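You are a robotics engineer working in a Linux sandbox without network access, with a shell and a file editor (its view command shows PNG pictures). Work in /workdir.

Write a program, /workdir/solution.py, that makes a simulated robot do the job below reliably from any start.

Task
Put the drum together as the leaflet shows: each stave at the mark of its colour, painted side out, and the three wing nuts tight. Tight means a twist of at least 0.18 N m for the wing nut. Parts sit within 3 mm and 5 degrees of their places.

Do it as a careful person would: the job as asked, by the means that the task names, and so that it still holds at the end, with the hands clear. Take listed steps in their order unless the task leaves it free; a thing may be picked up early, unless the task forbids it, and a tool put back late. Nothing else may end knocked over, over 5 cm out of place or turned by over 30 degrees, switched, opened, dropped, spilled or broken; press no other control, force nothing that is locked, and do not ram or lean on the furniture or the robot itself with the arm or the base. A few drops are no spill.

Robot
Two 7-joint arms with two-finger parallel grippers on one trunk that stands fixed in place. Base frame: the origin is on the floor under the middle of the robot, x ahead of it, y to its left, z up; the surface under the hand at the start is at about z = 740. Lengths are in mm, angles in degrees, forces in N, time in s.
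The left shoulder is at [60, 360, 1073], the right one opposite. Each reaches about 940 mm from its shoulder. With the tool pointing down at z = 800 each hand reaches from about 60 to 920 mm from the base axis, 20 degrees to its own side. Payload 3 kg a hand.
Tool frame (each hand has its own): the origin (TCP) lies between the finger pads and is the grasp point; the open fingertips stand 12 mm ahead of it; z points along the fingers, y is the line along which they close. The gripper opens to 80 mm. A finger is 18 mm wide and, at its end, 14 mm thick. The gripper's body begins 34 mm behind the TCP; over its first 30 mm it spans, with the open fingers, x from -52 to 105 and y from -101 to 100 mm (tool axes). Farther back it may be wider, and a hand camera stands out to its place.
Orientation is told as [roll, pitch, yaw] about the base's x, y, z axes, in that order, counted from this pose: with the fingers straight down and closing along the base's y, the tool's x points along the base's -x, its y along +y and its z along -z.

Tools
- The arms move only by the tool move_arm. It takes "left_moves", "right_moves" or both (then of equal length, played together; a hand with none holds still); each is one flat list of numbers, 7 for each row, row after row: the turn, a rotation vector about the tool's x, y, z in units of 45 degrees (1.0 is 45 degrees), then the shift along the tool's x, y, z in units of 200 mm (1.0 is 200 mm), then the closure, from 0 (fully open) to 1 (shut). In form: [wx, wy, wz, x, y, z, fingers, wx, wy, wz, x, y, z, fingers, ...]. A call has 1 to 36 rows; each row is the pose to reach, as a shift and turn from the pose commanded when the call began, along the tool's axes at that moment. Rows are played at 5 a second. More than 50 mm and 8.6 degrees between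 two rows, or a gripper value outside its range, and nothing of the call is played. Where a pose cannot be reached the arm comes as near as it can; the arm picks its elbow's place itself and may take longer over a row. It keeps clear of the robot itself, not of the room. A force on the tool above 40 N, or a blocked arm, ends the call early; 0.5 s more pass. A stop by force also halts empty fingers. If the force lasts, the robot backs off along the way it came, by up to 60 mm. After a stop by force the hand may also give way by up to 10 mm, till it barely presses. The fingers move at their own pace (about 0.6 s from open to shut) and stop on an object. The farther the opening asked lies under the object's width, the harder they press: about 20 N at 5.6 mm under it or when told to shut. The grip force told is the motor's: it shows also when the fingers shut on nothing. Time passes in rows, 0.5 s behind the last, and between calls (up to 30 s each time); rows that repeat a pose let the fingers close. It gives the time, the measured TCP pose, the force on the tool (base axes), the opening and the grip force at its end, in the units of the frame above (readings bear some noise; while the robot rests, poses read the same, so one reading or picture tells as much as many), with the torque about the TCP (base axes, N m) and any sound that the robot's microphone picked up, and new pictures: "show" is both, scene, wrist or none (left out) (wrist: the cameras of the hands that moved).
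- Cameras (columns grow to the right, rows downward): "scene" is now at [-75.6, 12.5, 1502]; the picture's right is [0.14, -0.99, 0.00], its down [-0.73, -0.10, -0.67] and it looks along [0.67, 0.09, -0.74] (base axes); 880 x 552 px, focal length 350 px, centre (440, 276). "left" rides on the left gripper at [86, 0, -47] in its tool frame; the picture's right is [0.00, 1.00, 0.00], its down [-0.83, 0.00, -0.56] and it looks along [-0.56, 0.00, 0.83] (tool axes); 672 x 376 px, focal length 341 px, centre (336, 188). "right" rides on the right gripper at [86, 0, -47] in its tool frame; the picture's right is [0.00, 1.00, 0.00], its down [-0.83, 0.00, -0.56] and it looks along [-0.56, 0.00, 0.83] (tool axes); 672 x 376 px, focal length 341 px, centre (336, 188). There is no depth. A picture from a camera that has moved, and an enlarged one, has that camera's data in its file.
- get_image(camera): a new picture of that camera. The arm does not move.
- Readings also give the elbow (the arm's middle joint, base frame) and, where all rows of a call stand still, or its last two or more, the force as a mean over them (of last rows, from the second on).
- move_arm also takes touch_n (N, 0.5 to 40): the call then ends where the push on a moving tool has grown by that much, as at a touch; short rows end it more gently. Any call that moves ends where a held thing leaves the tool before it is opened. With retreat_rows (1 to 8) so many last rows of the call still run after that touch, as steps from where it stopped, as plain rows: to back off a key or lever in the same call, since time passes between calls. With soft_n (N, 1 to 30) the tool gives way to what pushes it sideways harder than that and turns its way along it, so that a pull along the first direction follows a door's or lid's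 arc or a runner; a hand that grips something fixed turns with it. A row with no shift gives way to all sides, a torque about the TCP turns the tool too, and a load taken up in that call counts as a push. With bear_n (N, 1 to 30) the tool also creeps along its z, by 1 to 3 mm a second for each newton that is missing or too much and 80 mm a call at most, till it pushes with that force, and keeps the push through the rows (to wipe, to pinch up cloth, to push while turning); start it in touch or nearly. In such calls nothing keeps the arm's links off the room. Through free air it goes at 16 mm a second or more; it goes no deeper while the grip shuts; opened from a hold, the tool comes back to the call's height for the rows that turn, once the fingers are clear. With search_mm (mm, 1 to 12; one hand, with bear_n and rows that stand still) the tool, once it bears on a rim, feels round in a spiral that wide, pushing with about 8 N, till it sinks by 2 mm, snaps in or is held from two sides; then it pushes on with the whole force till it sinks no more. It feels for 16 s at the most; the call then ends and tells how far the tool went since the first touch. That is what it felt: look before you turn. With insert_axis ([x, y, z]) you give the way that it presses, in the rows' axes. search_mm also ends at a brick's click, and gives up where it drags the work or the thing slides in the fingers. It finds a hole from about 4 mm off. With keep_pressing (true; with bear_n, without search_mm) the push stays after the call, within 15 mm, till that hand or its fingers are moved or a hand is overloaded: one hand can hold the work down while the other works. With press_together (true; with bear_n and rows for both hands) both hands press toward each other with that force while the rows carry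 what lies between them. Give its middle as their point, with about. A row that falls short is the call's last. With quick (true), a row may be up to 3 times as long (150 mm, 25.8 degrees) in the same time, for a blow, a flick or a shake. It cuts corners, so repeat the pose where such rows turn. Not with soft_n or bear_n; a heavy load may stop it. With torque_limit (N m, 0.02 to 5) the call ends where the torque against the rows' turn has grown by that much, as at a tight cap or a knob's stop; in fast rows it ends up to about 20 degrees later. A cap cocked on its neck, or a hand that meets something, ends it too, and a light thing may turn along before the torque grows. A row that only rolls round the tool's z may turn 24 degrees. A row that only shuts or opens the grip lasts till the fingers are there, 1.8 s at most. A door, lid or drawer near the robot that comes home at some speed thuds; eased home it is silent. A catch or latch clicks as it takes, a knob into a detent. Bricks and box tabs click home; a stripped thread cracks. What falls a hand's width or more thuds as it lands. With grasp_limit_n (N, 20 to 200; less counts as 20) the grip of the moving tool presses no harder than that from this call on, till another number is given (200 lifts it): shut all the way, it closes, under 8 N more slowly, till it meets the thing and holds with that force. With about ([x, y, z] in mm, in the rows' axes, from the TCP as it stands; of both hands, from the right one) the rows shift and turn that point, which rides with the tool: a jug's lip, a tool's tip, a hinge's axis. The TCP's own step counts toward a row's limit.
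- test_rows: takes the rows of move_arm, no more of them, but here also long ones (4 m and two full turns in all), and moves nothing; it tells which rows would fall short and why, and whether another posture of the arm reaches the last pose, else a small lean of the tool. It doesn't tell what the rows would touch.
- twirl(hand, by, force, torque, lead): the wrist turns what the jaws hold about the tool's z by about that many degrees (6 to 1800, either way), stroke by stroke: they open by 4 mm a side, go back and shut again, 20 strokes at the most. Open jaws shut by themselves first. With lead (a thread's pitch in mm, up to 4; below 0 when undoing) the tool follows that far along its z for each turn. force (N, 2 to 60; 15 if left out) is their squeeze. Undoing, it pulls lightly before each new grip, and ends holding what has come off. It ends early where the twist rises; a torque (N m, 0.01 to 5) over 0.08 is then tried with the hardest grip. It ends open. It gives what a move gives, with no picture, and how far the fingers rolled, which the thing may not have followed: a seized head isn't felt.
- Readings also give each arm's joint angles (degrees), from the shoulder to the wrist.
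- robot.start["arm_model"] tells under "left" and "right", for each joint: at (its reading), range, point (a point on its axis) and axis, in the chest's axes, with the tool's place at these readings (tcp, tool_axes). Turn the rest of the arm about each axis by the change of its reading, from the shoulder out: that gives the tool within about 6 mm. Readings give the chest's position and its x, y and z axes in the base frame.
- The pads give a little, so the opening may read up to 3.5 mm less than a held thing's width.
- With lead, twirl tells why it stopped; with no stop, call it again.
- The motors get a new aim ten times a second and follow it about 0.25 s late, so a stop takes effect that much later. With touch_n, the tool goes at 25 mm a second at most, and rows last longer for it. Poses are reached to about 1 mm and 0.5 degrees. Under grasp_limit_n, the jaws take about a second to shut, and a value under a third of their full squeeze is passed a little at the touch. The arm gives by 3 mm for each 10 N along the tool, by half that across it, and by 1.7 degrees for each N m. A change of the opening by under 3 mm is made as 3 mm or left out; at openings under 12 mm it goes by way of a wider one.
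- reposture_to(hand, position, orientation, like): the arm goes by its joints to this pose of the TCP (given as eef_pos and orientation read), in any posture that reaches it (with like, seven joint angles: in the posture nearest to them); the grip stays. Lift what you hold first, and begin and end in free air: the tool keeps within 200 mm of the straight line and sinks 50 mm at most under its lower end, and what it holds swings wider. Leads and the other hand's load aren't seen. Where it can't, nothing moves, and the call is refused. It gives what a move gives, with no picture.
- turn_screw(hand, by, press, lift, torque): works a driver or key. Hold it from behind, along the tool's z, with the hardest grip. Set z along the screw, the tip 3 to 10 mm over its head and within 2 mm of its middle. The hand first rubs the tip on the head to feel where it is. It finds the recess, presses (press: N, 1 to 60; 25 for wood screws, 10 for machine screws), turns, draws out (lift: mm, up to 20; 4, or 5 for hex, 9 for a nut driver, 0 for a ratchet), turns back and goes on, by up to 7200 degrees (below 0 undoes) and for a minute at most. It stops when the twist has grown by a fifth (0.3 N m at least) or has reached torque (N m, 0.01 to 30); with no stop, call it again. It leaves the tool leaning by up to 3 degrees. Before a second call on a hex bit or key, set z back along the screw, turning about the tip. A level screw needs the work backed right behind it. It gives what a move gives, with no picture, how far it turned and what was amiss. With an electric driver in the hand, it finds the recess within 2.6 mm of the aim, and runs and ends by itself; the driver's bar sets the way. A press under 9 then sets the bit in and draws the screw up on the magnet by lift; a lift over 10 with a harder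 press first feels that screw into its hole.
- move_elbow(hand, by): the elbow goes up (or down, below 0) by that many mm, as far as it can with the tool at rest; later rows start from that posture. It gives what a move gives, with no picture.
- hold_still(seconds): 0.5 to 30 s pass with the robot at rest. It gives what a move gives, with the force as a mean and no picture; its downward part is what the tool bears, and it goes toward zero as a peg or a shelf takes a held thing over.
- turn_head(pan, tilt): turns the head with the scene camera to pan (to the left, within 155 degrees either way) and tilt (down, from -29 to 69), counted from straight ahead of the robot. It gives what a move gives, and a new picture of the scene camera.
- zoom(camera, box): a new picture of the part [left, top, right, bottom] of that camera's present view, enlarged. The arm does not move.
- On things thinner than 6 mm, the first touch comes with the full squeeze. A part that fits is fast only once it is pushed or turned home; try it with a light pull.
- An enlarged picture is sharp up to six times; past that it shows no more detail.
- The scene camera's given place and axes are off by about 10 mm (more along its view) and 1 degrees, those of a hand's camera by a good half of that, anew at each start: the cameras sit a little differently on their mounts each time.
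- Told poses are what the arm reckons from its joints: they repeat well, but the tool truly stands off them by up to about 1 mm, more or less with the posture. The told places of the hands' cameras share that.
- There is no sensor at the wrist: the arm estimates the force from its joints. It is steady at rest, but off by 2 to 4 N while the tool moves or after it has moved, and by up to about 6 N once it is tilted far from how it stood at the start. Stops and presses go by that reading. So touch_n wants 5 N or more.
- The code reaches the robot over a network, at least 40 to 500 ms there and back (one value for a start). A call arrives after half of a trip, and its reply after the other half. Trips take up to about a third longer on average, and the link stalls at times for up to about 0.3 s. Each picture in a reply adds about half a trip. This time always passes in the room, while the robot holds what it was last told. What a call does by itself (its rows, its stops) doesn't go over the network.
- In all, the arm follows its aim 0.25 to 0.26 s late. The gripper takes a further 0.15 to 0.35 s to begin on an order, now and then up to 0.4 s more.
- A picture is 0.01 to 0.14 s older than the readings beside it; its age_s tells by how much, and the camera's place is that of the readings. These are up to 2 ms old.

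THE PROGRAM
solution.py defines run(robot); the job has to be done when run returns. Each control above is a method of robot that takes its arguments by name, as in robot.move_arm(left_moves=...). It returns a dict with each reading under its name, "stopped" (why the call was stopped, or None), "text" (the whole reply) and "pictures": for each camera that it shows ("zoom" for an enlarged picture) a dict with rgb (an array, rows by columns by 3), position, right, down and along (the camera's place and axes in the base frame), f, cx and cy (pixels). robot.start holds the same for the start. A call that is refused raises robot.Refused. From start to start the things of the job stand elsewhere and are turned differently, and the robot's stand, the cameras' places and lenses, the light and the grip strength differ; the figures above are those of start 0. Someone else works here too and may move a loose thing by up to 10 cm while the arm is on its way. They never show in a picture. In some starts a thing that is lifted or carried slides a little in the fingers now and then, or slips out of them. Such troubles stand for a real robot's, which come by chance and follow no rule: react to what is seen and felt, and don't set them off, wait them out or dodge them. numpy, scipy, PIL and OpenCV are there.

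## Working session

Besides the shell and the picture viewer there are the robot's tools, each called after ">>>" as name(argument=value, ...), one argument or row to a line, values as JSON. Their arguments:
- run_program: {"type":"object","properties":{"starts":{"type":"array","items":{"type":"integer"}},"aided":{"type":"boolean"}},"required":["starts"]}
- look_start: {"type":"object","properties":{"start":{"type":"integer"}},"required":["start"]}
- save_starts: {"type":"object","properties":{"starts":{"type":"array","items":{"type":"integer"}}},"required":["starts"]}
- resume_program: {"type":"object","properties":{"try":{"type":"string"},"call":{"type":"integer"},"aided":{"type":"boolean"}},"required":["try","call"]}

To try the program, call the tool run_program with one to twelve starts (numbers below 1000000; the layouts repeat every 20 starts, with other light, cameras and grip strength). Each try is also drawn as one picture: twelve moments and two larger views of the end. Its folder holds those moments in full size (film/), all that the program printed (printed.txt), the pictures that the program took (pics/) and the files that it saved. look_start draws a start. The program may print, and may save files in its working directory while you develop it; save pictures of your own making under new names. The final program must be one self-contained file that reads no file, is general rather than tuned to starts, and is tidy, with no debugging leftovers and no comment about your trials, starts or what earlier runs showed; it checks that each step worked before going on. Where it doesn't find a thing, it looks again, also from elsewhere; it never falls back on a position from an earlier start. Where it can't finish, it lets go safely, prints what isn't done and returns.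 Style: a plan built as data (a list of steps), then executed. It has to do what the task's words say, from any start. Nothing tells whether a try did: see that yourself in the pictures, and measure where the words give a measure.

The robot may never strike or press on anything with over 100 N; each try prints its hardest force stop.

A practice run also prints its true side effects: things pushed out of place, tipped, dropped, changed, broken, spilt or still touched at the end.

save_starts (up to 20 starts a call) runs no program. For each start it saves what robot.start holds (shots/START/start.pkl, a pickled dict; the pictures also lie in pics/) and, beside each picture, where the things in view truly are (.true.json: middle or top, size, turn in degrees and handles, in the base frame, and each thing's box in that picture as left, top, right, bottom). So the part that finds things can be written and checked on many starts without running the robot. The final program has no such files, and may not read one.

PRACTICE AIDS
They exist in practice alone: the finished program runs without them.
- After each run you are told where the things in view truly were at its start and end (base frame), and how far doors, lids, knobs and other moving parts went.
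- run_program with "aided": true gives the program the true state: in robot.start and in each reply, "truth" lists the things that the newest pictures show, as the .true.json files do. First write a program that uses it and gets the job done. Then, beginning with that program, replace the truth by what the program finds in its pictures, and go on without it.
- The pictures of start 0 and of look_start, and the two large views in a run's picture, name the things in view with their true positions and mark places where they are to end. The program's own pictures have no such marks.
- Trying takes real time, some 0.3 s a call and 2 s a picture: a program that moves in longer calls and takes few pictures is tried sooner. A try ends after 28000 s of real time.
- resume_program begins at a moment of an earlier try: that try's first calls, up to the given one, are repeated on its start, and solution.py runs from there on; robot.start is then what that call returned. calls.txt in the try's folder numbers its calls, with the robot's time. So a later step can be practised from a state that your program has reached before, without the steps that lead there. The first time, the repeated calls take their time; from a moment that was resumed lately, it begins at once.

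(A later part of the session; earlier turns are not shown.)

```bash
cd /workdir && cat src/e_find.py src/f_bench.py
```

```text
# ---------------------------------------------------------------- finding things

TABLE = 740.0
AREA = np.array([[300, -500], [980, 620]], float)
FLAT = [4, 4, 1, 0.3, 0.3, 4]
LYING_NUT = [turn(pitch * Y) @ turn(roll * Z) for pitch, roll in ((90, 0), (106, 0), (90, 22), (90, -22))]
RESTS = {"ring": [np.eye(3)], "head": [np.eye(3)], "hoop": [np.eye(3)], "buffer": [np.eye(3), turn(90 * Y)],
         "nut": LYING_NUT + [np.eye(3), turn(180 * Y)]}


def chart(view, height, step, area=AREA):
    """The picture as seen from above at that height: its points, their colours, and which are in sight."""
    xs, ys = (np.arange(low, high, step) for low, high in np.transpose(area))
    points = grid(xs, ys, height).reshape(len(xs), len(ys), 3)
    pixels = view.project(points)
    return points, view.read(view.rgb, pixels), view.inside(pixels)


def summits(points, values, size, least):
    found = (values == ndimage.maximum_filter(values, size)) & (values > least)
    return points[found][np.argsort(-values[found])]


def find_base(view, base):
    """Finds the base by its circle of marks, in a picture whose camera may be well off. Tells how well it shows."""
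    points, image, seen = chart(view, TABLE + BASE_HEIGHT, 2.0)
    radius = np.hypot(*np.meshgrid(span(82, 2), span(82, 2)))
    marks, middle = (abs(radius - 55) < 5) | (abs(radius - 75) < 6), radius < 42
    kernel = (marks / marks.sum() - 2 * middle / middle.sum()).astype(np.float32)
    paints = paint_map(image)
    shares = np.min([cv2.filter2D(((paints == k) & seen).astype(np.float32), -1, kernel) for k in range(2)], 0)
    found = [(0, base.pose)]
    for spot in summits(points, shares, 21, 0.02)[:6]:
        if max(f[0] for f in found) > 0.45:
            break
        toward = (at(view.pose) - spot) / (view.pose[2, 3] - spot[2])
        rests = [pose(toward * rise + TABLE * Z) for rise in span(30, 6)]
        frames = (pose(spot * [1, 1, 0] + grid(span(9, 3), span(9, 3), 0))[:, None, None] @ np.array(rests)[:, None]
                  @ spin(Z, span(18, 4))).reshape(-1, 4, 4)
        found += hunt([view], base, frames, 3, span(3, 1), [4, 4, 8, 1.5, 1.5, 4], [], 3)
    best = max(found, key=lambda f: f[0])[1]
    found = []
    for turned in 0, 40, 80:
        base.pose = best @ spin(Z, turned)
        found.append((sharpen([view], base, [4, 4, 8, 1.5, 1.5, 2], []), base.pose))
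    quality, base.pose = max(found, key=lambda f: f[0])
    return quality


def find_round(views, body, floor, others, area=AREA):
    """Places where the ring, the head or the hoop may lie flat, as (support, pose), best first."""
    places = grid(*(np.arange(low, high, 4.0) for low, high in np.transpose(area)))
    for thing in others:
        if thing.kind in ("ring", "head", "hoop", "base") and thing is not body and thing.known and not thing.hand:
            places = places[np.linalg.norm(places - at(thing.pose)[:2], axis=1) > 140]
    if not len(places):
        return []
    turns = span(60, 2) if body.kind == "hoop" else [0]
    return hunt(views, body, spread_out(shift(z=floor), places, [0]), 4, turns, FLAT, others, 5)


def likeness(view, kind, height, area):
    """Where, seen from above, the picture is brassier (nut) or blacker (buffer) than its surroundings."""
    points, image, seen = chart(view, height, 1.5, np.array(area) + [[-40], [40]])
    ground, image = cv2.medianBlur(image, 51), cv2.GaussianBlur(image, (0, 0), 0.8)
    if kind == "nut":
        like = (tint(image)[..., 1] < tint(ground)[..., 1] - 0.22) & (tint(image)[..., 0] > 0)
    else:
        like = (abs(tint(image)).max(-1) < 0.25) & (image.max(-1) < 0.8 * ground.max(-1))
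    return points, cv2.GaussianBlur((like & seen).astype(np.float32), (0, 0), 5.5 if kind == "nut" else 4)


def find_small(views, body, floor, others, area=AREA, most=14):
    """Places where a buffer or a nut may lie, as (support, pose), best first."""
    points, like = likeness(views[0], body.kind, floor + 8, area)
    spots = summits(points, like, 17, 0.2 if body.kind == "nut" else 0.35)
    spots = spots[((spots[:, :2] > area[0]) & (spots[:, :2] < area[1])).all(1)]
    rest = [b for b in others if b is not body]
    rests = [resting(body.shape, axes, floor) for axes in RESTS[body.kind]]
    found = []
    for spot in spots[~views[0].hidden(spots + 8 * Z, rest)][:most]:
        frames = spread_out(rests, spot[:2] + grid(span(8, 1.6), span(8, 1.6)), np.arange(0, 360, 9))
        found += hunt(views, body, frames, 1.6, span(4, 2), [2, 2, 1, 4, 4, 4], rest, 4)[:1]
    return sorted(found, key=lambda f: -f[0])


def painted_side(stave):
    return apply(stave.pose, (polar(69.6, span(12, 6) + 90) - 63.5 * Y + np.arange(-100, 0, 8)[:, None, None] * Z).reshape(-1, 3))


def stave_paint(views, stave, others):
    """The paint that shows on the stave's outer side and top end."""
    points = np.concatenate([painted_side(stave), apply(stave.pose, grid(span(15, 3), span(3, 3), 0.5))])
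    paints = [paint_of(view.colour(points, others + [stave])) for view in views]
    return next((p for p in paints if p), None)


# ---------------------------------------------------------------- what is on the table

SHOWS = {"base": 0.3, "stave": 0.35, "ring": 0.45, "head": 0.4, "hoop": 0.45, "buffer": 0.55, "nut": 0.42}


class Bench:
    """Knows where things are, and keeps that up to date."""

    def __init__(self, rig):
        self.rig, self.floor = rig, TABLE
        self.base = Body("base", BASE, shift(z=TABLE))
        self.parts = [Body(kind, shape, shift(z=TABLE)) for kind, shape, count in (
            ("ring", RING, 1), ("hoop", HOOP, 1), ("head", HEAD, 1), ("buffer", BUFFER, 3), ("nut", NUT, 3))
            for _ in range(count)]
        for part in self.parts:
            part.known = False
        self.furniture, self.marks, self.rack, self.bare = [], [], None, None
        self.crowd = (None, None, None)

    @property
    def bodies(self):
        return [self.base] + self.furniture + [p for p in self.parts if p.known]

    def obstacles(self, leave_out=None):
        """The surface points of all that lies or stands about, and a search tree over them."""
        bodies = [b for b in self.bodies if b is not leave_out and not b.hand]
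        key = [b.pose.tobytes() for b in bodies]
        if key != self.crowd[0]:
            cloud = np.concatenate([apply(b.pose, b.shape.cloud) for b in bodies])
            cloud = cloud[np.unique(np.round(cloud / 3), axis=0, return_index=True)[1]]
            self.crowd = (key, cloud, cKDTree(cloud))
        return self.crowd[1:]

    def overview(self):
        corners = grid(AREA[:, 0], AREA[:, 1] * [0.9, 0.9], [TABLE])
        return self.rig.look_over(np.concatenate([corners, corners[2:] + 120 * Z]))

    def calibrate(self, hand, views):
        """Works out how the hand's camera sits, from its views of the base and of its own fingers."""
        mount, seen = self.rig.mounts[hand], []
        for view in views:
            probe = Body("base", BASE, self.base.pose)
            if find_base(view, probe) > SHOWS["base"]:
                thirds = round(heading((inv(self.base.pose) @ probe.pose)[:, 0]) / 120)
                seen.append((view, inv(view.pose) @ probe.pose @ spin(Z, -120 * thirds)))
        if len(seen) < 3:
            raise Trouble(f"the {hand} camera does not see the base")
        points = np.concatenate([polar(70, [0, 90, 180, 270], BASE_HEIGHT), polar(ROD_RADIUS, [0, 120, 240], 100)])
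        start = seen[0][0].told @ seen[0][1]

        def unpack(x):
            return pose(x[:3], turn(x[3:6])), pose(at(start) + x[6:9], turn((heading(start[:, 0]) + x[9]) * Z))

        def misses(x):
            sits, base = unpack(x)
            gaps = [apply(view.told @ sits @ local, points) - apply(base, points) for view, local in seen]
            return np.r_[np.ravel(gaps), x[:3] / 12, x[3:6], (base[2, 3] - self.floor) * 0.5]

        mount.pose, self.base.pose = unpack(least_squares(misses, np.zeros(10), loss="soft_l1").x)
        pivot = inv(views[0].told) @ views[0].tools[hand]
        fit(views, [], {mount: (pivot, [1.5, 1.5, 1.5, 0.02, 0.02, 0.1])}, reaches=(2, 1, 0.5))
        sharpen([view for view, _ in seen], self.base, [2, 2, 2, 0.02, 0.02, 1], [])
        self.floor = self.base.pose[2, 3]

    def take_stock(self, wide, view, seen_base):
        """With the base measured by the hands, sets the scene camera right and finds all else."""
        mount, turns = view.mount, round(heading((inv(self.base.pose) @ seen_base)[:, 0]) / 120)
        mount.pose = inv(view.told) @ self.base.pose @ spin(Z, 120 * turns) @ inv(seen_base) @ view.pose
        fit([view], [self.base], {mount: (mount.pose, [10, 10, 20, 1, 1, 1])})
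        self.marks = [paint_of(view.colour(apply(self.base.pose, polar(75, 20 + 40 * k + span(12, 2), BASE_HEIGHT)), [self.base]))
                      for k in range(9)]
        self.find_rack(view)
        self.find_leaflets(wide)
        self.find_missing([view])
        flat = [p for p in self.parts if p.known and p.kind != "stave"]
        free = {p: (pose(middle_of(p)), [3, 3, 0.1, 0.1, 0.1, 3]) for p in flat}
        fit([view], [self.base] + flat, {**free, mount: (mount.pose, [3, 3, 3, 0.3, 0.3, 0.3])}, self.bodies)
        self.map_table(view)

    def find_rack(self, view):
        probe = Body("rack", FULL_RACK, np.eye(4))
        places = grid(*(np.arange(low, high, 7.0) for low, high in np.transpose(AREA)))
        for yaws in 90 + span(30, 6), 270 + span(150, 6):
            found = hunt([view], probe, spread_out(shift(z=self.floor), places, yaws), 7, span(4, 1), FLAT, [self.base])
            if found and found[0][0] > 0.55:
                break
        if not found or found[0][0] < 0.4:
            raise Trouble("the rack of staves is not in sight")
        self.rack = Body("rack", RACK, found[0][1])
        self.furniture.append(self.rack)
        staves = [Body("stave", STAVE, self.rack.pose @ shift(*p, RACK_HEIGHT + STAVE_LENGTH)) for p in RACK_PLACES]
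        self.parts += staves
        for stave in staves:
            stave.colour = stave_paint([view], stave, self.bodies)

    def find_leaflets(self, view):
        probe = Body("leaflet", LEAFLET, np.eye(4))
        frames = spread_out(shift(z=self.floor), grid(np.arange(600, 1100, 9.0), np.arange(-500, 900, 9.0)), span(24, 3))
        for quality, frame in hunt([view], probe, frames, 9, span(3, 1), [10, 10, 1, 0.3, 0.3, 5], self.bodies, 10):
            if quality > 0.42 and all(norm(at(frame) - at(b.pose)) > 380 for b in self.furniture if b.kind == "leaflet"):
                self.furniture.append(Body("leaflet", LEAFLET, frame))

    def find_missing(self, views, area=AREA):
        """Looks for the parts whose place is not known."""
        for kind in "ring", "hoop", "head", "buffer", "nut":
            missing = [p for p in self.parts if p.kind == kind and not p.known]
            if missing:
                finder = find_small if kind in ("buffer", "nut") else find_round
                found = finder(views, missing[0], self.floor, self.bodies, area)
                for quality, frame in found:
                    if quality > SHOWS[kind] and not self.taken(missing[0], frame):
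                        missing[0].pose, missing[0].known = frame, True
                        missing.pop(0)
                        if not missing:
                            break

    def map_table(self, view):
        """Notes how far each spot of the table is from its edge and from things that are not the job's."""
        points, image, seen = chart(view, self.floor, 5.0)
        tints = tint(cv2.GaussianBlur(image, (0, 0), 0.8))
        wood = abs(tints - np.median(tints[paint_map(image) == 3], 0)).max(-1) < 0.17
        covered = view.hidden(points.reshape(-1, 3), self.bodies).reshape(wood.shape)
        free = ndimage.binary_closing(seen & (wood | ndimage.binary_dilation(covered, iterations=2)))
        self.bare = points.reshape(-1, 3), 5 * ndimage.distance_transform_edt(free).ravel()

    def free_spots(self, room, part, count=6):
        """Spots of the bare table with that much room around, the handiest first."""
        points, margin = self.bare
        apart = cKDTree(self.obstacles(part)[0][:, :2]).query(points[:, :2])[0]
        merit = np.minimum(apart, room + 70) + np.minimum(margin, room + 40) - 0.12 * np.linalg.norm(points[:, :2] - [520, 0], axis=1)
        merit[(margin < room) | (apart < room)] = -np.inf
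        spots = []
        while len(spots) < count and np.isfinite(merit.max()):
            spots.append(points[merit.argmax()])
            merit[np.linalg.norm(points - spots[-1], axis=1) < 70] = -np.inf
        return spots

    def drum_outline(self):
        return apply(self.base.pose, np.concatenate([polar(115, span(180, 30), z) for z in (0, ROD_HEIGHT + 10)]))

    def follow_base(self, before):
        for part in self.parts:
            if part.placed:
                part.pose = self.base.pose @ inv(before) @ part.pose

    def track_base(self, scene, close=None):
        """Finds the base again in a picture of the scene camera, and more exactly in one from a hand."""
        before, spread = self.base.pose, [2, 2, 0.05, 0.01, 0.01, 1]
        self.base.pose = level(raised(before, self.floor - before[2, 3]))
        if sharpen([scene], self.base, spread, self.bodies, (1.5, 0.8)) < 0.45:
            self.base.pose = before
            for reach, step in (12, 2), (130, 4):
                offsets = grid(span(reach, step), span(reach, step), 0, 0, 0, span(4 + reach / 5, step))
                found = self.hunt_drum(scene, offsets, step)
                if found and found[0][0] > SHOWS["base"]:
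                    self.base.pose = found[0][1]
                    break
            else:
                raise Trouble("the base is not where it was")
        self.follow_base(before)
        if close:
            before = self.base.pose
            sharpen([close], self.base, [0.7, 0.7, 0.3, 0.05, 0.05, 0.2], self.bodies, (1.5, 1, 0.6))
            self.follow_base(before)
            scene.mount = Mount(scene.mount.pose)
            pivot = inv(scene.told) @ pose(middle_of(self.base))
            fit([scene], [self.base], {scene.mount: (pivot, [1, 1, 0.5, 0.05, 0.05, 0.2])}, self.bodies, (1.5, 0.8))

    def hunt_drum(self, scene, offsets, step):
        back = inv(self.base.pose)
        drum = Body("drum", sum((p.shape.unseen().moved(back @ p.pose) for p in self.parts if p.placed), BASE), self.base.pose)
        frames = varied(drum.pose, pose(at(drum.pose)), offsets)
        return hunt([scene], drum, frames, step, span(2, 0.7), [2, 2, 0.05, 0.01, 0.01, 1], [b for b in self.bodies if b.hand], 4, True)

    def track_held(self, views, part):
        """Measures how the part sits in the fingers, also where it has slid."""
        pivot, before, others = np.eye(4), part.pose, self.bodies
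        fit(views, [part], {part: (pivot, [0.7, 0.5, 0.3, 1.5, 1.5, 1.5])}, others, (2, 1, 0.6))
        found = [(support(views, part, others) + 0.09, part.pose)]
        offsets = grid(span(8, 1), 0, np.arange(-2, 15), 0, span(14, 0.7), 0)
        frames, part.pose = varied(before, pivot, offsets), before
        values = sum(scores(view, part, frames, 0.8, view.showing(part, others)) for view in views)
        for part.pose in peaks(frames, values, 3, 3, part.shape.cloud[[0, -1]]):
            fit(views, [part], {part: (pivot, [1.5, 0.5, 1.5, 1.5, 1.5, 1.5])}, others, (2, 1, 0.6))
            found.append((support(views, part, others), part.pose))
        quality, part.pose = max(found, key=lambda f: f[0])
        return quality

    def spot(self, views, part, reach=7.2):
        """Finds a part again that lies or stands about where it did. Returns how well it shows, and its pose."""
        turns = [0] if part.kind in ROUND else span(6, 3)
        tilt = 2 if part.kind in ("stave", "nut") else 0.5
        offsets = grid(span(reach, 1.2), span(reach, 1.2), 0, 0, 0, turns)
        frames = varied(part.pose, pose(middle_of(part)), offsets)
        spread = [2, 2, 0.4, tilt, tilt, max(turns) / 2]
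        return (hunt(views, part, frames, 1.2, np.divide(turns, 3), spread, self.bodies, 3, True) + [(0, part.pose)])[0]

    def relocate(self, view, part):
        """Finds a loose part in a hand's picture, where it was or nearby. Tells whether it did."""
        before, middle = part.pose, middle_of(part)
        found = [self.spot([view], part)]
        if part.kind in RESTS and found[0][0] < 0.68:
            finder = find_small if part.kind in ("buffer", "nut") else find_round
            found += [f for f in finder([view], part, self.floor, self.bodies, middle[:2] + [[-130], [130]])
                      if f[0] > found[0][0] + 0.08 and not self.taken(part, f[1])]
        quality, part.pose = max(found, key=lambda f: f[0])
        part.known = quality > SHOWS[part.kind]
        if not part.known:
            part.pose = before
            raise Trouble(f"the {part.name} is not where it was")
        if angle(part.pose[:3, 2], Z) < 3 and part.kind != "stave":
            part.pose = level(part.pose)
        return True

    def taken(self, part, frame):
        """Whether another part of that kind is known to be there."""
        return any(norm(middle_of(part, frame) - middle_of(p)) < 11 for p in self.bodies if p is not part and p.kind == part.kind)

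    def seated(self, views, part):
        """Whether the part shows in its seat."""
        quality, frame = self.spot(views, part, 4.8)
        good = quality > 0.8 * SHOWS[part.kind] and displacement(part, frame) < 4.5
        if good and part.kind == "nut":
            part.pose = pose(at(frame) * [1, 1, 0] + part.pose[2, 3] * Z, level(frame)[:3, :3])
        return good
```

```bash
cd /workdir && cat src/g_moves.py
```

```text
# ---------------------------------------------------------------- grasps and routes

WING_HEIGHT, WING_SPAN, WINGS_OPEN = 19.0, 39.3, 54.0


class Grasp:
    """The tool's pose in a part's frame, the opening to come with, and the width that the fingers then meet.

    In a flush one the fingertips go down till they touch what the part lies on.
    """

    def __init__(self, tool, opening, width, cost=0.0, flush=False):
        self.tool, self.opening, self.width, self.cost, self.flush = tool, opening, width, cost, flush


def upright_grasps(point, yaws, leans, opening, width, cost=0.0):
    """Grasps along the part's z with the TCP at the point, leaning about the line of closing."""
    return [Grasp(pose(point, downward(yaw) @ turn(lean * Y)), opening, width, cost + abs(lean) / 90)
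            for yaw in yaws for lean in leans]


def wall_grasps(radius, height, opening, width, bearings):
    return [g for b in bearings for g in upright_grasps(polar(radius, b, height), (b - 90, b + 90), [0], opening, width)]


def low_grasps(part, point, yaws, leans, floor, opening, width, cost=0.0, flush=False):
    """Grasps that close level through the point, with the fingers as far down as the floor lets them."""
    out = []
    for yaw, lean in itertools.product(yaws, leans):
        axes = downward(yaw) @ turn(lean * Y)
        tool = pose(apply(part.pose, point), axes) @ shift(x=3.3 * np.sign(round(axes[2, 0], 3)))
        lowest = tool[2, 3] + 12 * axes[2, 2] - 9 * abs(axes[2, 0])
        depth = max((floor + (1 if flush else 2) - lowest) / -axes[2, 2], 1.5)
        if depth < 9.5:
            out.append(Grasp(inv(part.pose) @ backed(tool, depth), opening, width, cost + abs(lean) / 150, flush))
    return out


def stave_grasps(stave, floor):
    """By the faces at its top end, or else across its width."""
    out = upright_grasps([0, 0, -4], (0, 180), (0, -12, 12, -26, 26, -40, 40), 26, 10.5)
    if abs(stave.pose[2, 2]) > 0.99:
        return out
    up = Y * np.sign(stave.pose[2, 1])
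    for down, way, lean in itertools.product((88, 66, 44, 104, 22), (-1, 1), (0, -22, 22, -40, 40)):
        axes = np.column_stack([way * Z, np.cross(-up, way * Z), -up]) @ turn(lean * Y)
        tool = pose([0, 1.4, -down], axes)
        tips = apply(stave.pose @ tool, grid([-9, 9], [-46, 46], 12))[:, 2].min()
        depth = max((floor + 1 - tips) / max(-(stave.pose @ tool)[2, 2], 0.1), 3)
        if depth < 10.5:
            out.append(Grasp(backed(tool, depth), 62, 46, abs(lean) / 60 + abs(down - 70) / 100, depth > 3))
    return out


def nut_grasps(nut, floor):
    """By the tips of its wings; the other way serves only to fetch it nearer."""
    leans = (0, -9, 9, -24, 24, -45, 45)
    if abs(nut.pose[2, 2]) > 0.7:
        yaws = heading(nut.pose[:, 1]) + np.array([90, 270])
        return low_grasps(nut, 17.5 * Z, yaws, leans, floor, WINGS_OPEN, WING_SPAN) \
            + low_grasps(nut, 6 * Z, yaws + 90, leans, floor, 34, 16.5, 1)
    yaws, roll = heading(nut.pose[:, 2]) + np.array([0, 180]), abs(nut.pose[2, 1])
    return low_grasps(nut, 17.5 * Z, yaws, leans[:3] if roll > 0.12 else leans, floor, WINGS_OPEN, WING_SPAN - 3 * roll, 0, True) \
        + low_grasps(nut, 10 * Z, yaws + 90, leans, floor, 42, 18, 1)


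def buffer_grasps(buffer, floor):
    leans = (0, -12, 12, -26, 26, -45, 45)
    if abs(buffer.pose[2, 2]) > 0.7:
        return low_grasps(buffer, 6 * Z, span(180, 30)[1:], leans, floor, 34, 19)
    yaws = heading(buffer.pose[:, 2]) + np.array([0, 180])
    return low_grasps(buffer, 6 * Z, yaws, leans, floor, 36, 19) + low_grasps(buffer, 6 * Z, yaws + 90, leans, floor, 30, 11.5, 1)


WALL_GRASPS = {
    "ring": wall_grasps(67.3, 21, 40, 21, span(180, 15)[1:]),
    "head": wall_grasps(73.4, 24, 20, 6.5, span(180, 15)[1:]),
    "hoop": wall_grasps(82.4, 19, 18, 5, [b + 120 * k for b in (30, 45, 60, 75, 90) for k in range(3)]),
}


class Planner:
    """Chooses hands, grasps and ways that keep clear of all that is known."""

    def __init__(self, rig, bench):
        self.rig, self.bench = rig, bench

    def strain(self, hand, tool, opening, part=None, hover=40):
        """How awkward it is to come to that pose and to leave it; infinite where it cannot be done."""
        arm, floor = self.rig.arms[hand], self.bench.floor
        twist, stretch = abs(arm.wrist(tool)), max(arm.stretch(tool), arm.stretch(raised(tool, min(hover, 40))))
        if twist > 152 or max(stretch, arm.stretch(raised(tool, hover))) > 706 or tool[2, 2] > -0.45:
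            return np.inf
        cloud, tree = self.bench.obstacles(part)
        gaps, low = hand_gaps(tool, opening, cloud, floor)
        fingers, body = gaps[:4].min(), min(gaps[4:].min(), low[4:].min())
        if fingers < 0.7 or body < 4 or low[:4].min() < 0.3:
            return np.inf
        joints = arm.posture(tool)
        room = -1 if joints is None else arm.gap(joints, tree, floor)
        if room < 8:
            return np.inf
        return (np.exp(-fingers / 5) + 2 * np.exp(-body / 10) + 2 * np.exp(-room / 20) + (twist / 150) ** 4
                + (max(stretch - 640, 0) / 66) ** 2 + angle(tool[:3, 2], -Z) / 120)

    def grasps(self, part):
        if part.kind in WALL_GRASPS:
            return WALL_GRASPS[part.kind]
        lowest = apply(part.pose, part.shape.cloud)[:, 2].min()
        floor = self.bench.floor if lowest < self.bench.floor + 3 else lowest
        return {"stave": stave_grasps, "nut": nut_grasps, "buffer": buffer_grasps}[part.kind](part, floor)

    def picks(self, part):
        """The ways to take the part, as (cost, hand, grasp), the easiest first."""
        picks = [(grasp.cost + self.strain(hand, part.pose @ grasp.tool, grasp.opening, part), hand, grasp)
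                 for grasp in self.grasps(part) for hand in HANDS]
        return sorted((p for p in picks if p[0] < np.inf), key=lambda p: p[0])

    def room_along(self, hand, path, opening):
        """The least room that the hand, the arm and what is held have along the path."""
        arm, held, floor = self.rig.arms[hand], self.rig.held[hand], self.bench.floor
        (cloud, tree), joints, least = self.bench.obstacles(), self.rig.joints(hand), np.inf
        load = apply(held.pose, held.shape.cloud[::3]) if held else None
        for tool in path:
            joints = arm.solve(tool, joints, 20)
            if joints is None:
                return -np.inf
            least = min(least, np.min(hand_gaps(tool, opening, cloud, floor)), arm.gap(joints, tree, floor) + 8)
            if held:
                points = apply(tool, load)
                least = min(least, tree.query(points, distance_upper_bound=60)[0].min(), points[:, 2].min() - floor)
        return least

    def travel(self, hand, goal, opening=None):
        """Goes up as far as is needed, across, and down to the pose."""
        rig, arm, start = self.rig, self.rig.arms[hand], self.rig.tool(hand)
        width = max(rig.opening(hand), opening or 0)
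        ways = []
        for height in max(start[2, 3], goal[2, 3]) + np.arange(0, 360, 20):
            if ways and height > 1200:
                break
            first, last = (self.drawn_in(arm, raised(frame, height - frame[2, 3])) for frame in (start, goal))
            for stops in [first, last], [first, self.midway(arm, first, last), last]:
                across = [first] + [f for a, b in zip(stops, stops[1:]) for f in arm.between(a, b, 20, 8)]
                ways.append((self.room_along(hand, across, width), stops))
                if ways[-1][0] > -np.inf:
                    break
            if ways[-1][0] > 20:
                break
        room, stops = max(ways, key=lambda w: w[0])
        if room < 6:
            raise Trouble(f"there is no way for the {hand} arm")
        rig.move(hand, *stops, goal, opening=opening, step=30 if rig.held[hand] else 40)

    @staticmethod
    def drawn_in(arm, tool):
        """The pose, moved toward the shoulder if the arm would be stretched."""
        excess = max(arm.stretch(tool) - 700, 0)
        return pose(1.2 * excess * unit((arm.points[0] - at(tool)) * [1, 1, 0])) @ tool

    @staticmethod
    def midway(arm, first, last):
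        """A pose half way at a comfortable distance from the shoulder, with the tool upright."""
        middle = level(arm.between(first, last, norm(at(last) - at(first)) / 2 + 1, 400)[0] @ spin(X, 180)) @ spin(X, 180)
        way = (at(middle) - arm.points[0]) * [1, 1, 0]
        return pose(unit(way) * (np.clip(norm(way), 480, 620) - norm(way))) @ middle

    def parking(self, hand):
        return pose([380, 600 * self.rig.arms[hand].side, 1100], downward(0))

    def parked(self, hand):
        return norm(at(self.parking(hand)) - at(self.rig.tool(hand))) < 20

    def park(self, hand):
        if not self.parked(hand):
            self.travel(hand, self.parking(hand))

    def call_up(self, hand):
        """Makes room for that hand."""
        self.park(other(hand))


class Move:
    """One carry: a hand takes the part with a grasp and brings it to the goal, a pose of the part.

    It ends in the seat or on the table. With a second grasp, the other hand takes the part over on the way.
    """

    def __init__(self, cost, part, hand, grasp, goal, seats, second=None):
        self.cost, self.part, self.hand, self.grasp = cost, part, hand, grasp
        self.goal, self.seats, self.second = goal, seats, second


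def cheapest(moves):
    return min((m for m in moves if m and m.cost < np.inf), key=lambda m: m.cost, default=None)


class Router:
    """Finds how a part gets to its seat: straight, from hand to hand, or by way of the table."""

    def __init__(self, planner):
        self.planner, self.rig, self.bench = planner, planner.rig, planner.bench

    def first_move(self, step, parts):
        for stops in range(3):
            move = cheapest([self.route(step, part, stops) for part in parts])
            if move:
                return move
        raise Trouble(f"the {step.name} cannot be taken where it is")

    def route(self, step, part, stops):
        picks = self.planner.picks(part)
        if not stops:
            return self.straight(step, part, picks) or self.passed_on(step, part, picks)
        before = part.pose
        for move in itertools.islice(self.stagings(part, picks), 16):
            part.pose = self.settled(part, move.goal)
            onward = self.route(step, part, stops - 1)
            part.pose = before
            if onward and onward.cost < 4:
                return move
        return None

    def seating(self, step, part, hand, grasp, known):
        """The (cost, goal) of the easiest way to set the part in with that grasp."""
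        best = (np.inf, None)
        for turned in step.turns:
            goal = self.bench.base.pose @ step.seat @ spin(Z, turned)
            if step.kind == "buffer" and grasp.tool[2, 2] > 0:
                goal = goal @ shift(z=12) @ spin(X, 180)
            tool = raised(goal @ grasp.tool, step.short)
            if angle(tool[:3, 2], -Z) > step.lean or (step.kind == "nut" and grasp.opening != WINGS_OPEN):
                continue
            key = hand, (np.round(tool[:3], 2) + 0.0).tobytes()
            if key not in known:
                known[key] = self.planner.strain(hand, tool, grasp.width + 8, part, step.above)
                if step.kind == "nut":
                    known[key] += abs(self.rig.arms[hand].wrist(tool) - 115) / 20
            best = min(best, (known[key], goal), key=lambda b: b[0])
        return best

    def straight(self, step, part, picks):
        best, known = None, {}
        for cost, hand, grasp in picks:
            if best and cost > best.cost - 0.2:
                break
            more, goal = self.seating(step, part, hand, grasp, known)
            best = cheapest([best, Move(cost + more, part, hand, grasp, goal, True)])
        return best

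    def passed_on(self, step, part, picks):
        """For a stave that is taken across its width, well below its top and with the camera toward its tenon."""
        moves, known = [], {}
        for cost, hand, grasp in picks:
            if step.kind == "stave" and grasp.tool[2, 3] < -75 and grasp.tool[2, 0] < -0.9:
                meeting = self.meeting(hand, grasp.tool)
                for second in stave_grasps(part, self.bench.floor)[:14]:
                    more, goal = self.seating(step, part, other(hand), second, known)
                    more += self.planner.strain(other(hand), meeting @ second.tool, second.opening, part)
                    moves.append(Move(cost + second.cost + more - 0.5, part, hand, grasp, goal, True, second))
        return cheapest(moves)

    def meeting(self, giver, tool):
        """The stave's pose for the handing over: aslant, with its top toward the hand that takes it."""
        side = self.rig.arms[other(giver)].side
        along = unit([0, side, 1])
        face = unit([0, -side, 1]) * -np.sign(tool[1, 2])
        return pose([470, 30 * side, self.bench.floor + 340], np.column_stack([np.cross(face, along), face, along]))

    def attitudes(self, part, grasp):
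        """How the part may be turned when it is put down, as (cost, axes)."""
        axes = part.pose[:3, :3]
        if part.kind == "stave":
            return [(0, turn(swing(axes[:, 1] * np.sign(axes[2, 1]), Z)) @ axes)]
        if part.kind in WALL_GRASPS or abs(axes[2, 2]) > 0.7:
            return [(0, turn(swing(axes[:, 2] * np.sign(axes[2, 2]), Z)) @ axes)]
        closing = (part.pose @ grasp.tool)[:3, 1]
        turned = [turn(closing * a) @ axes for a in (-90, -78, -64, 64, 78, 90)]
        tilts = [min(angle(a[:, 2], Z), angle(a[:, 2], -Z) if part.kind == "buffer" else 180) for a in turned]
        return [(tilt / 30, a) for tilt, a in zip(tilts, turned) if tilt < 30] + [(4, axes)]

    def settled(self, part, goal):
        """How the part comes to rest when it is let go in that pose."""
        if part.kind == "stave" or abs(goal[2, 2]) < 0.7:
            return goal
        rest = resting(part.shape, turn(swing(goal[:3, 2] * np.sign(goal[2, 2]), Z)) @ goal[:3, :3], self.bench.floor)
        return pose(middle_of(part, goal) * [1, 1, 0]) @ rest

    def stagings(self, part, picks):
        """Moves to free spots of the table, the easiest for each spot first."""
        room = {"stave": 72, "ring": 85, "head": 92, "hoop": 112}.get(part.kind, 40)
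        for spot in self.bench.free_spots(room, part):
            moves = []
            for cost, hand, grasp in picks[:14]:
                for more, axes in self.attitudes(part, grasp):
                    if not any(m.cost < cost + more - 1.5 for m in moves):
                        for goal in spread_out(resting(part.shape, axes, self.bench.floor), spot[None], span(180, 45)[1:]):
                            strain = self.planner.strain(hand, raised(goal @ grasp.tool, 1), grasp.opening, part)
                            moves += [Move(cost + more + strain, part, hand, grasp, goal, False)] if strain < np.inf else []
            kept = []
            for move in sorted(moves, key=lambda m: m.cost):
                if len(kept) < 4 and all(norm(turn_of(inv(k.goal) @ move.goal)) > 40 for k in kept):
                    kept.append(move)
                    yield move
```

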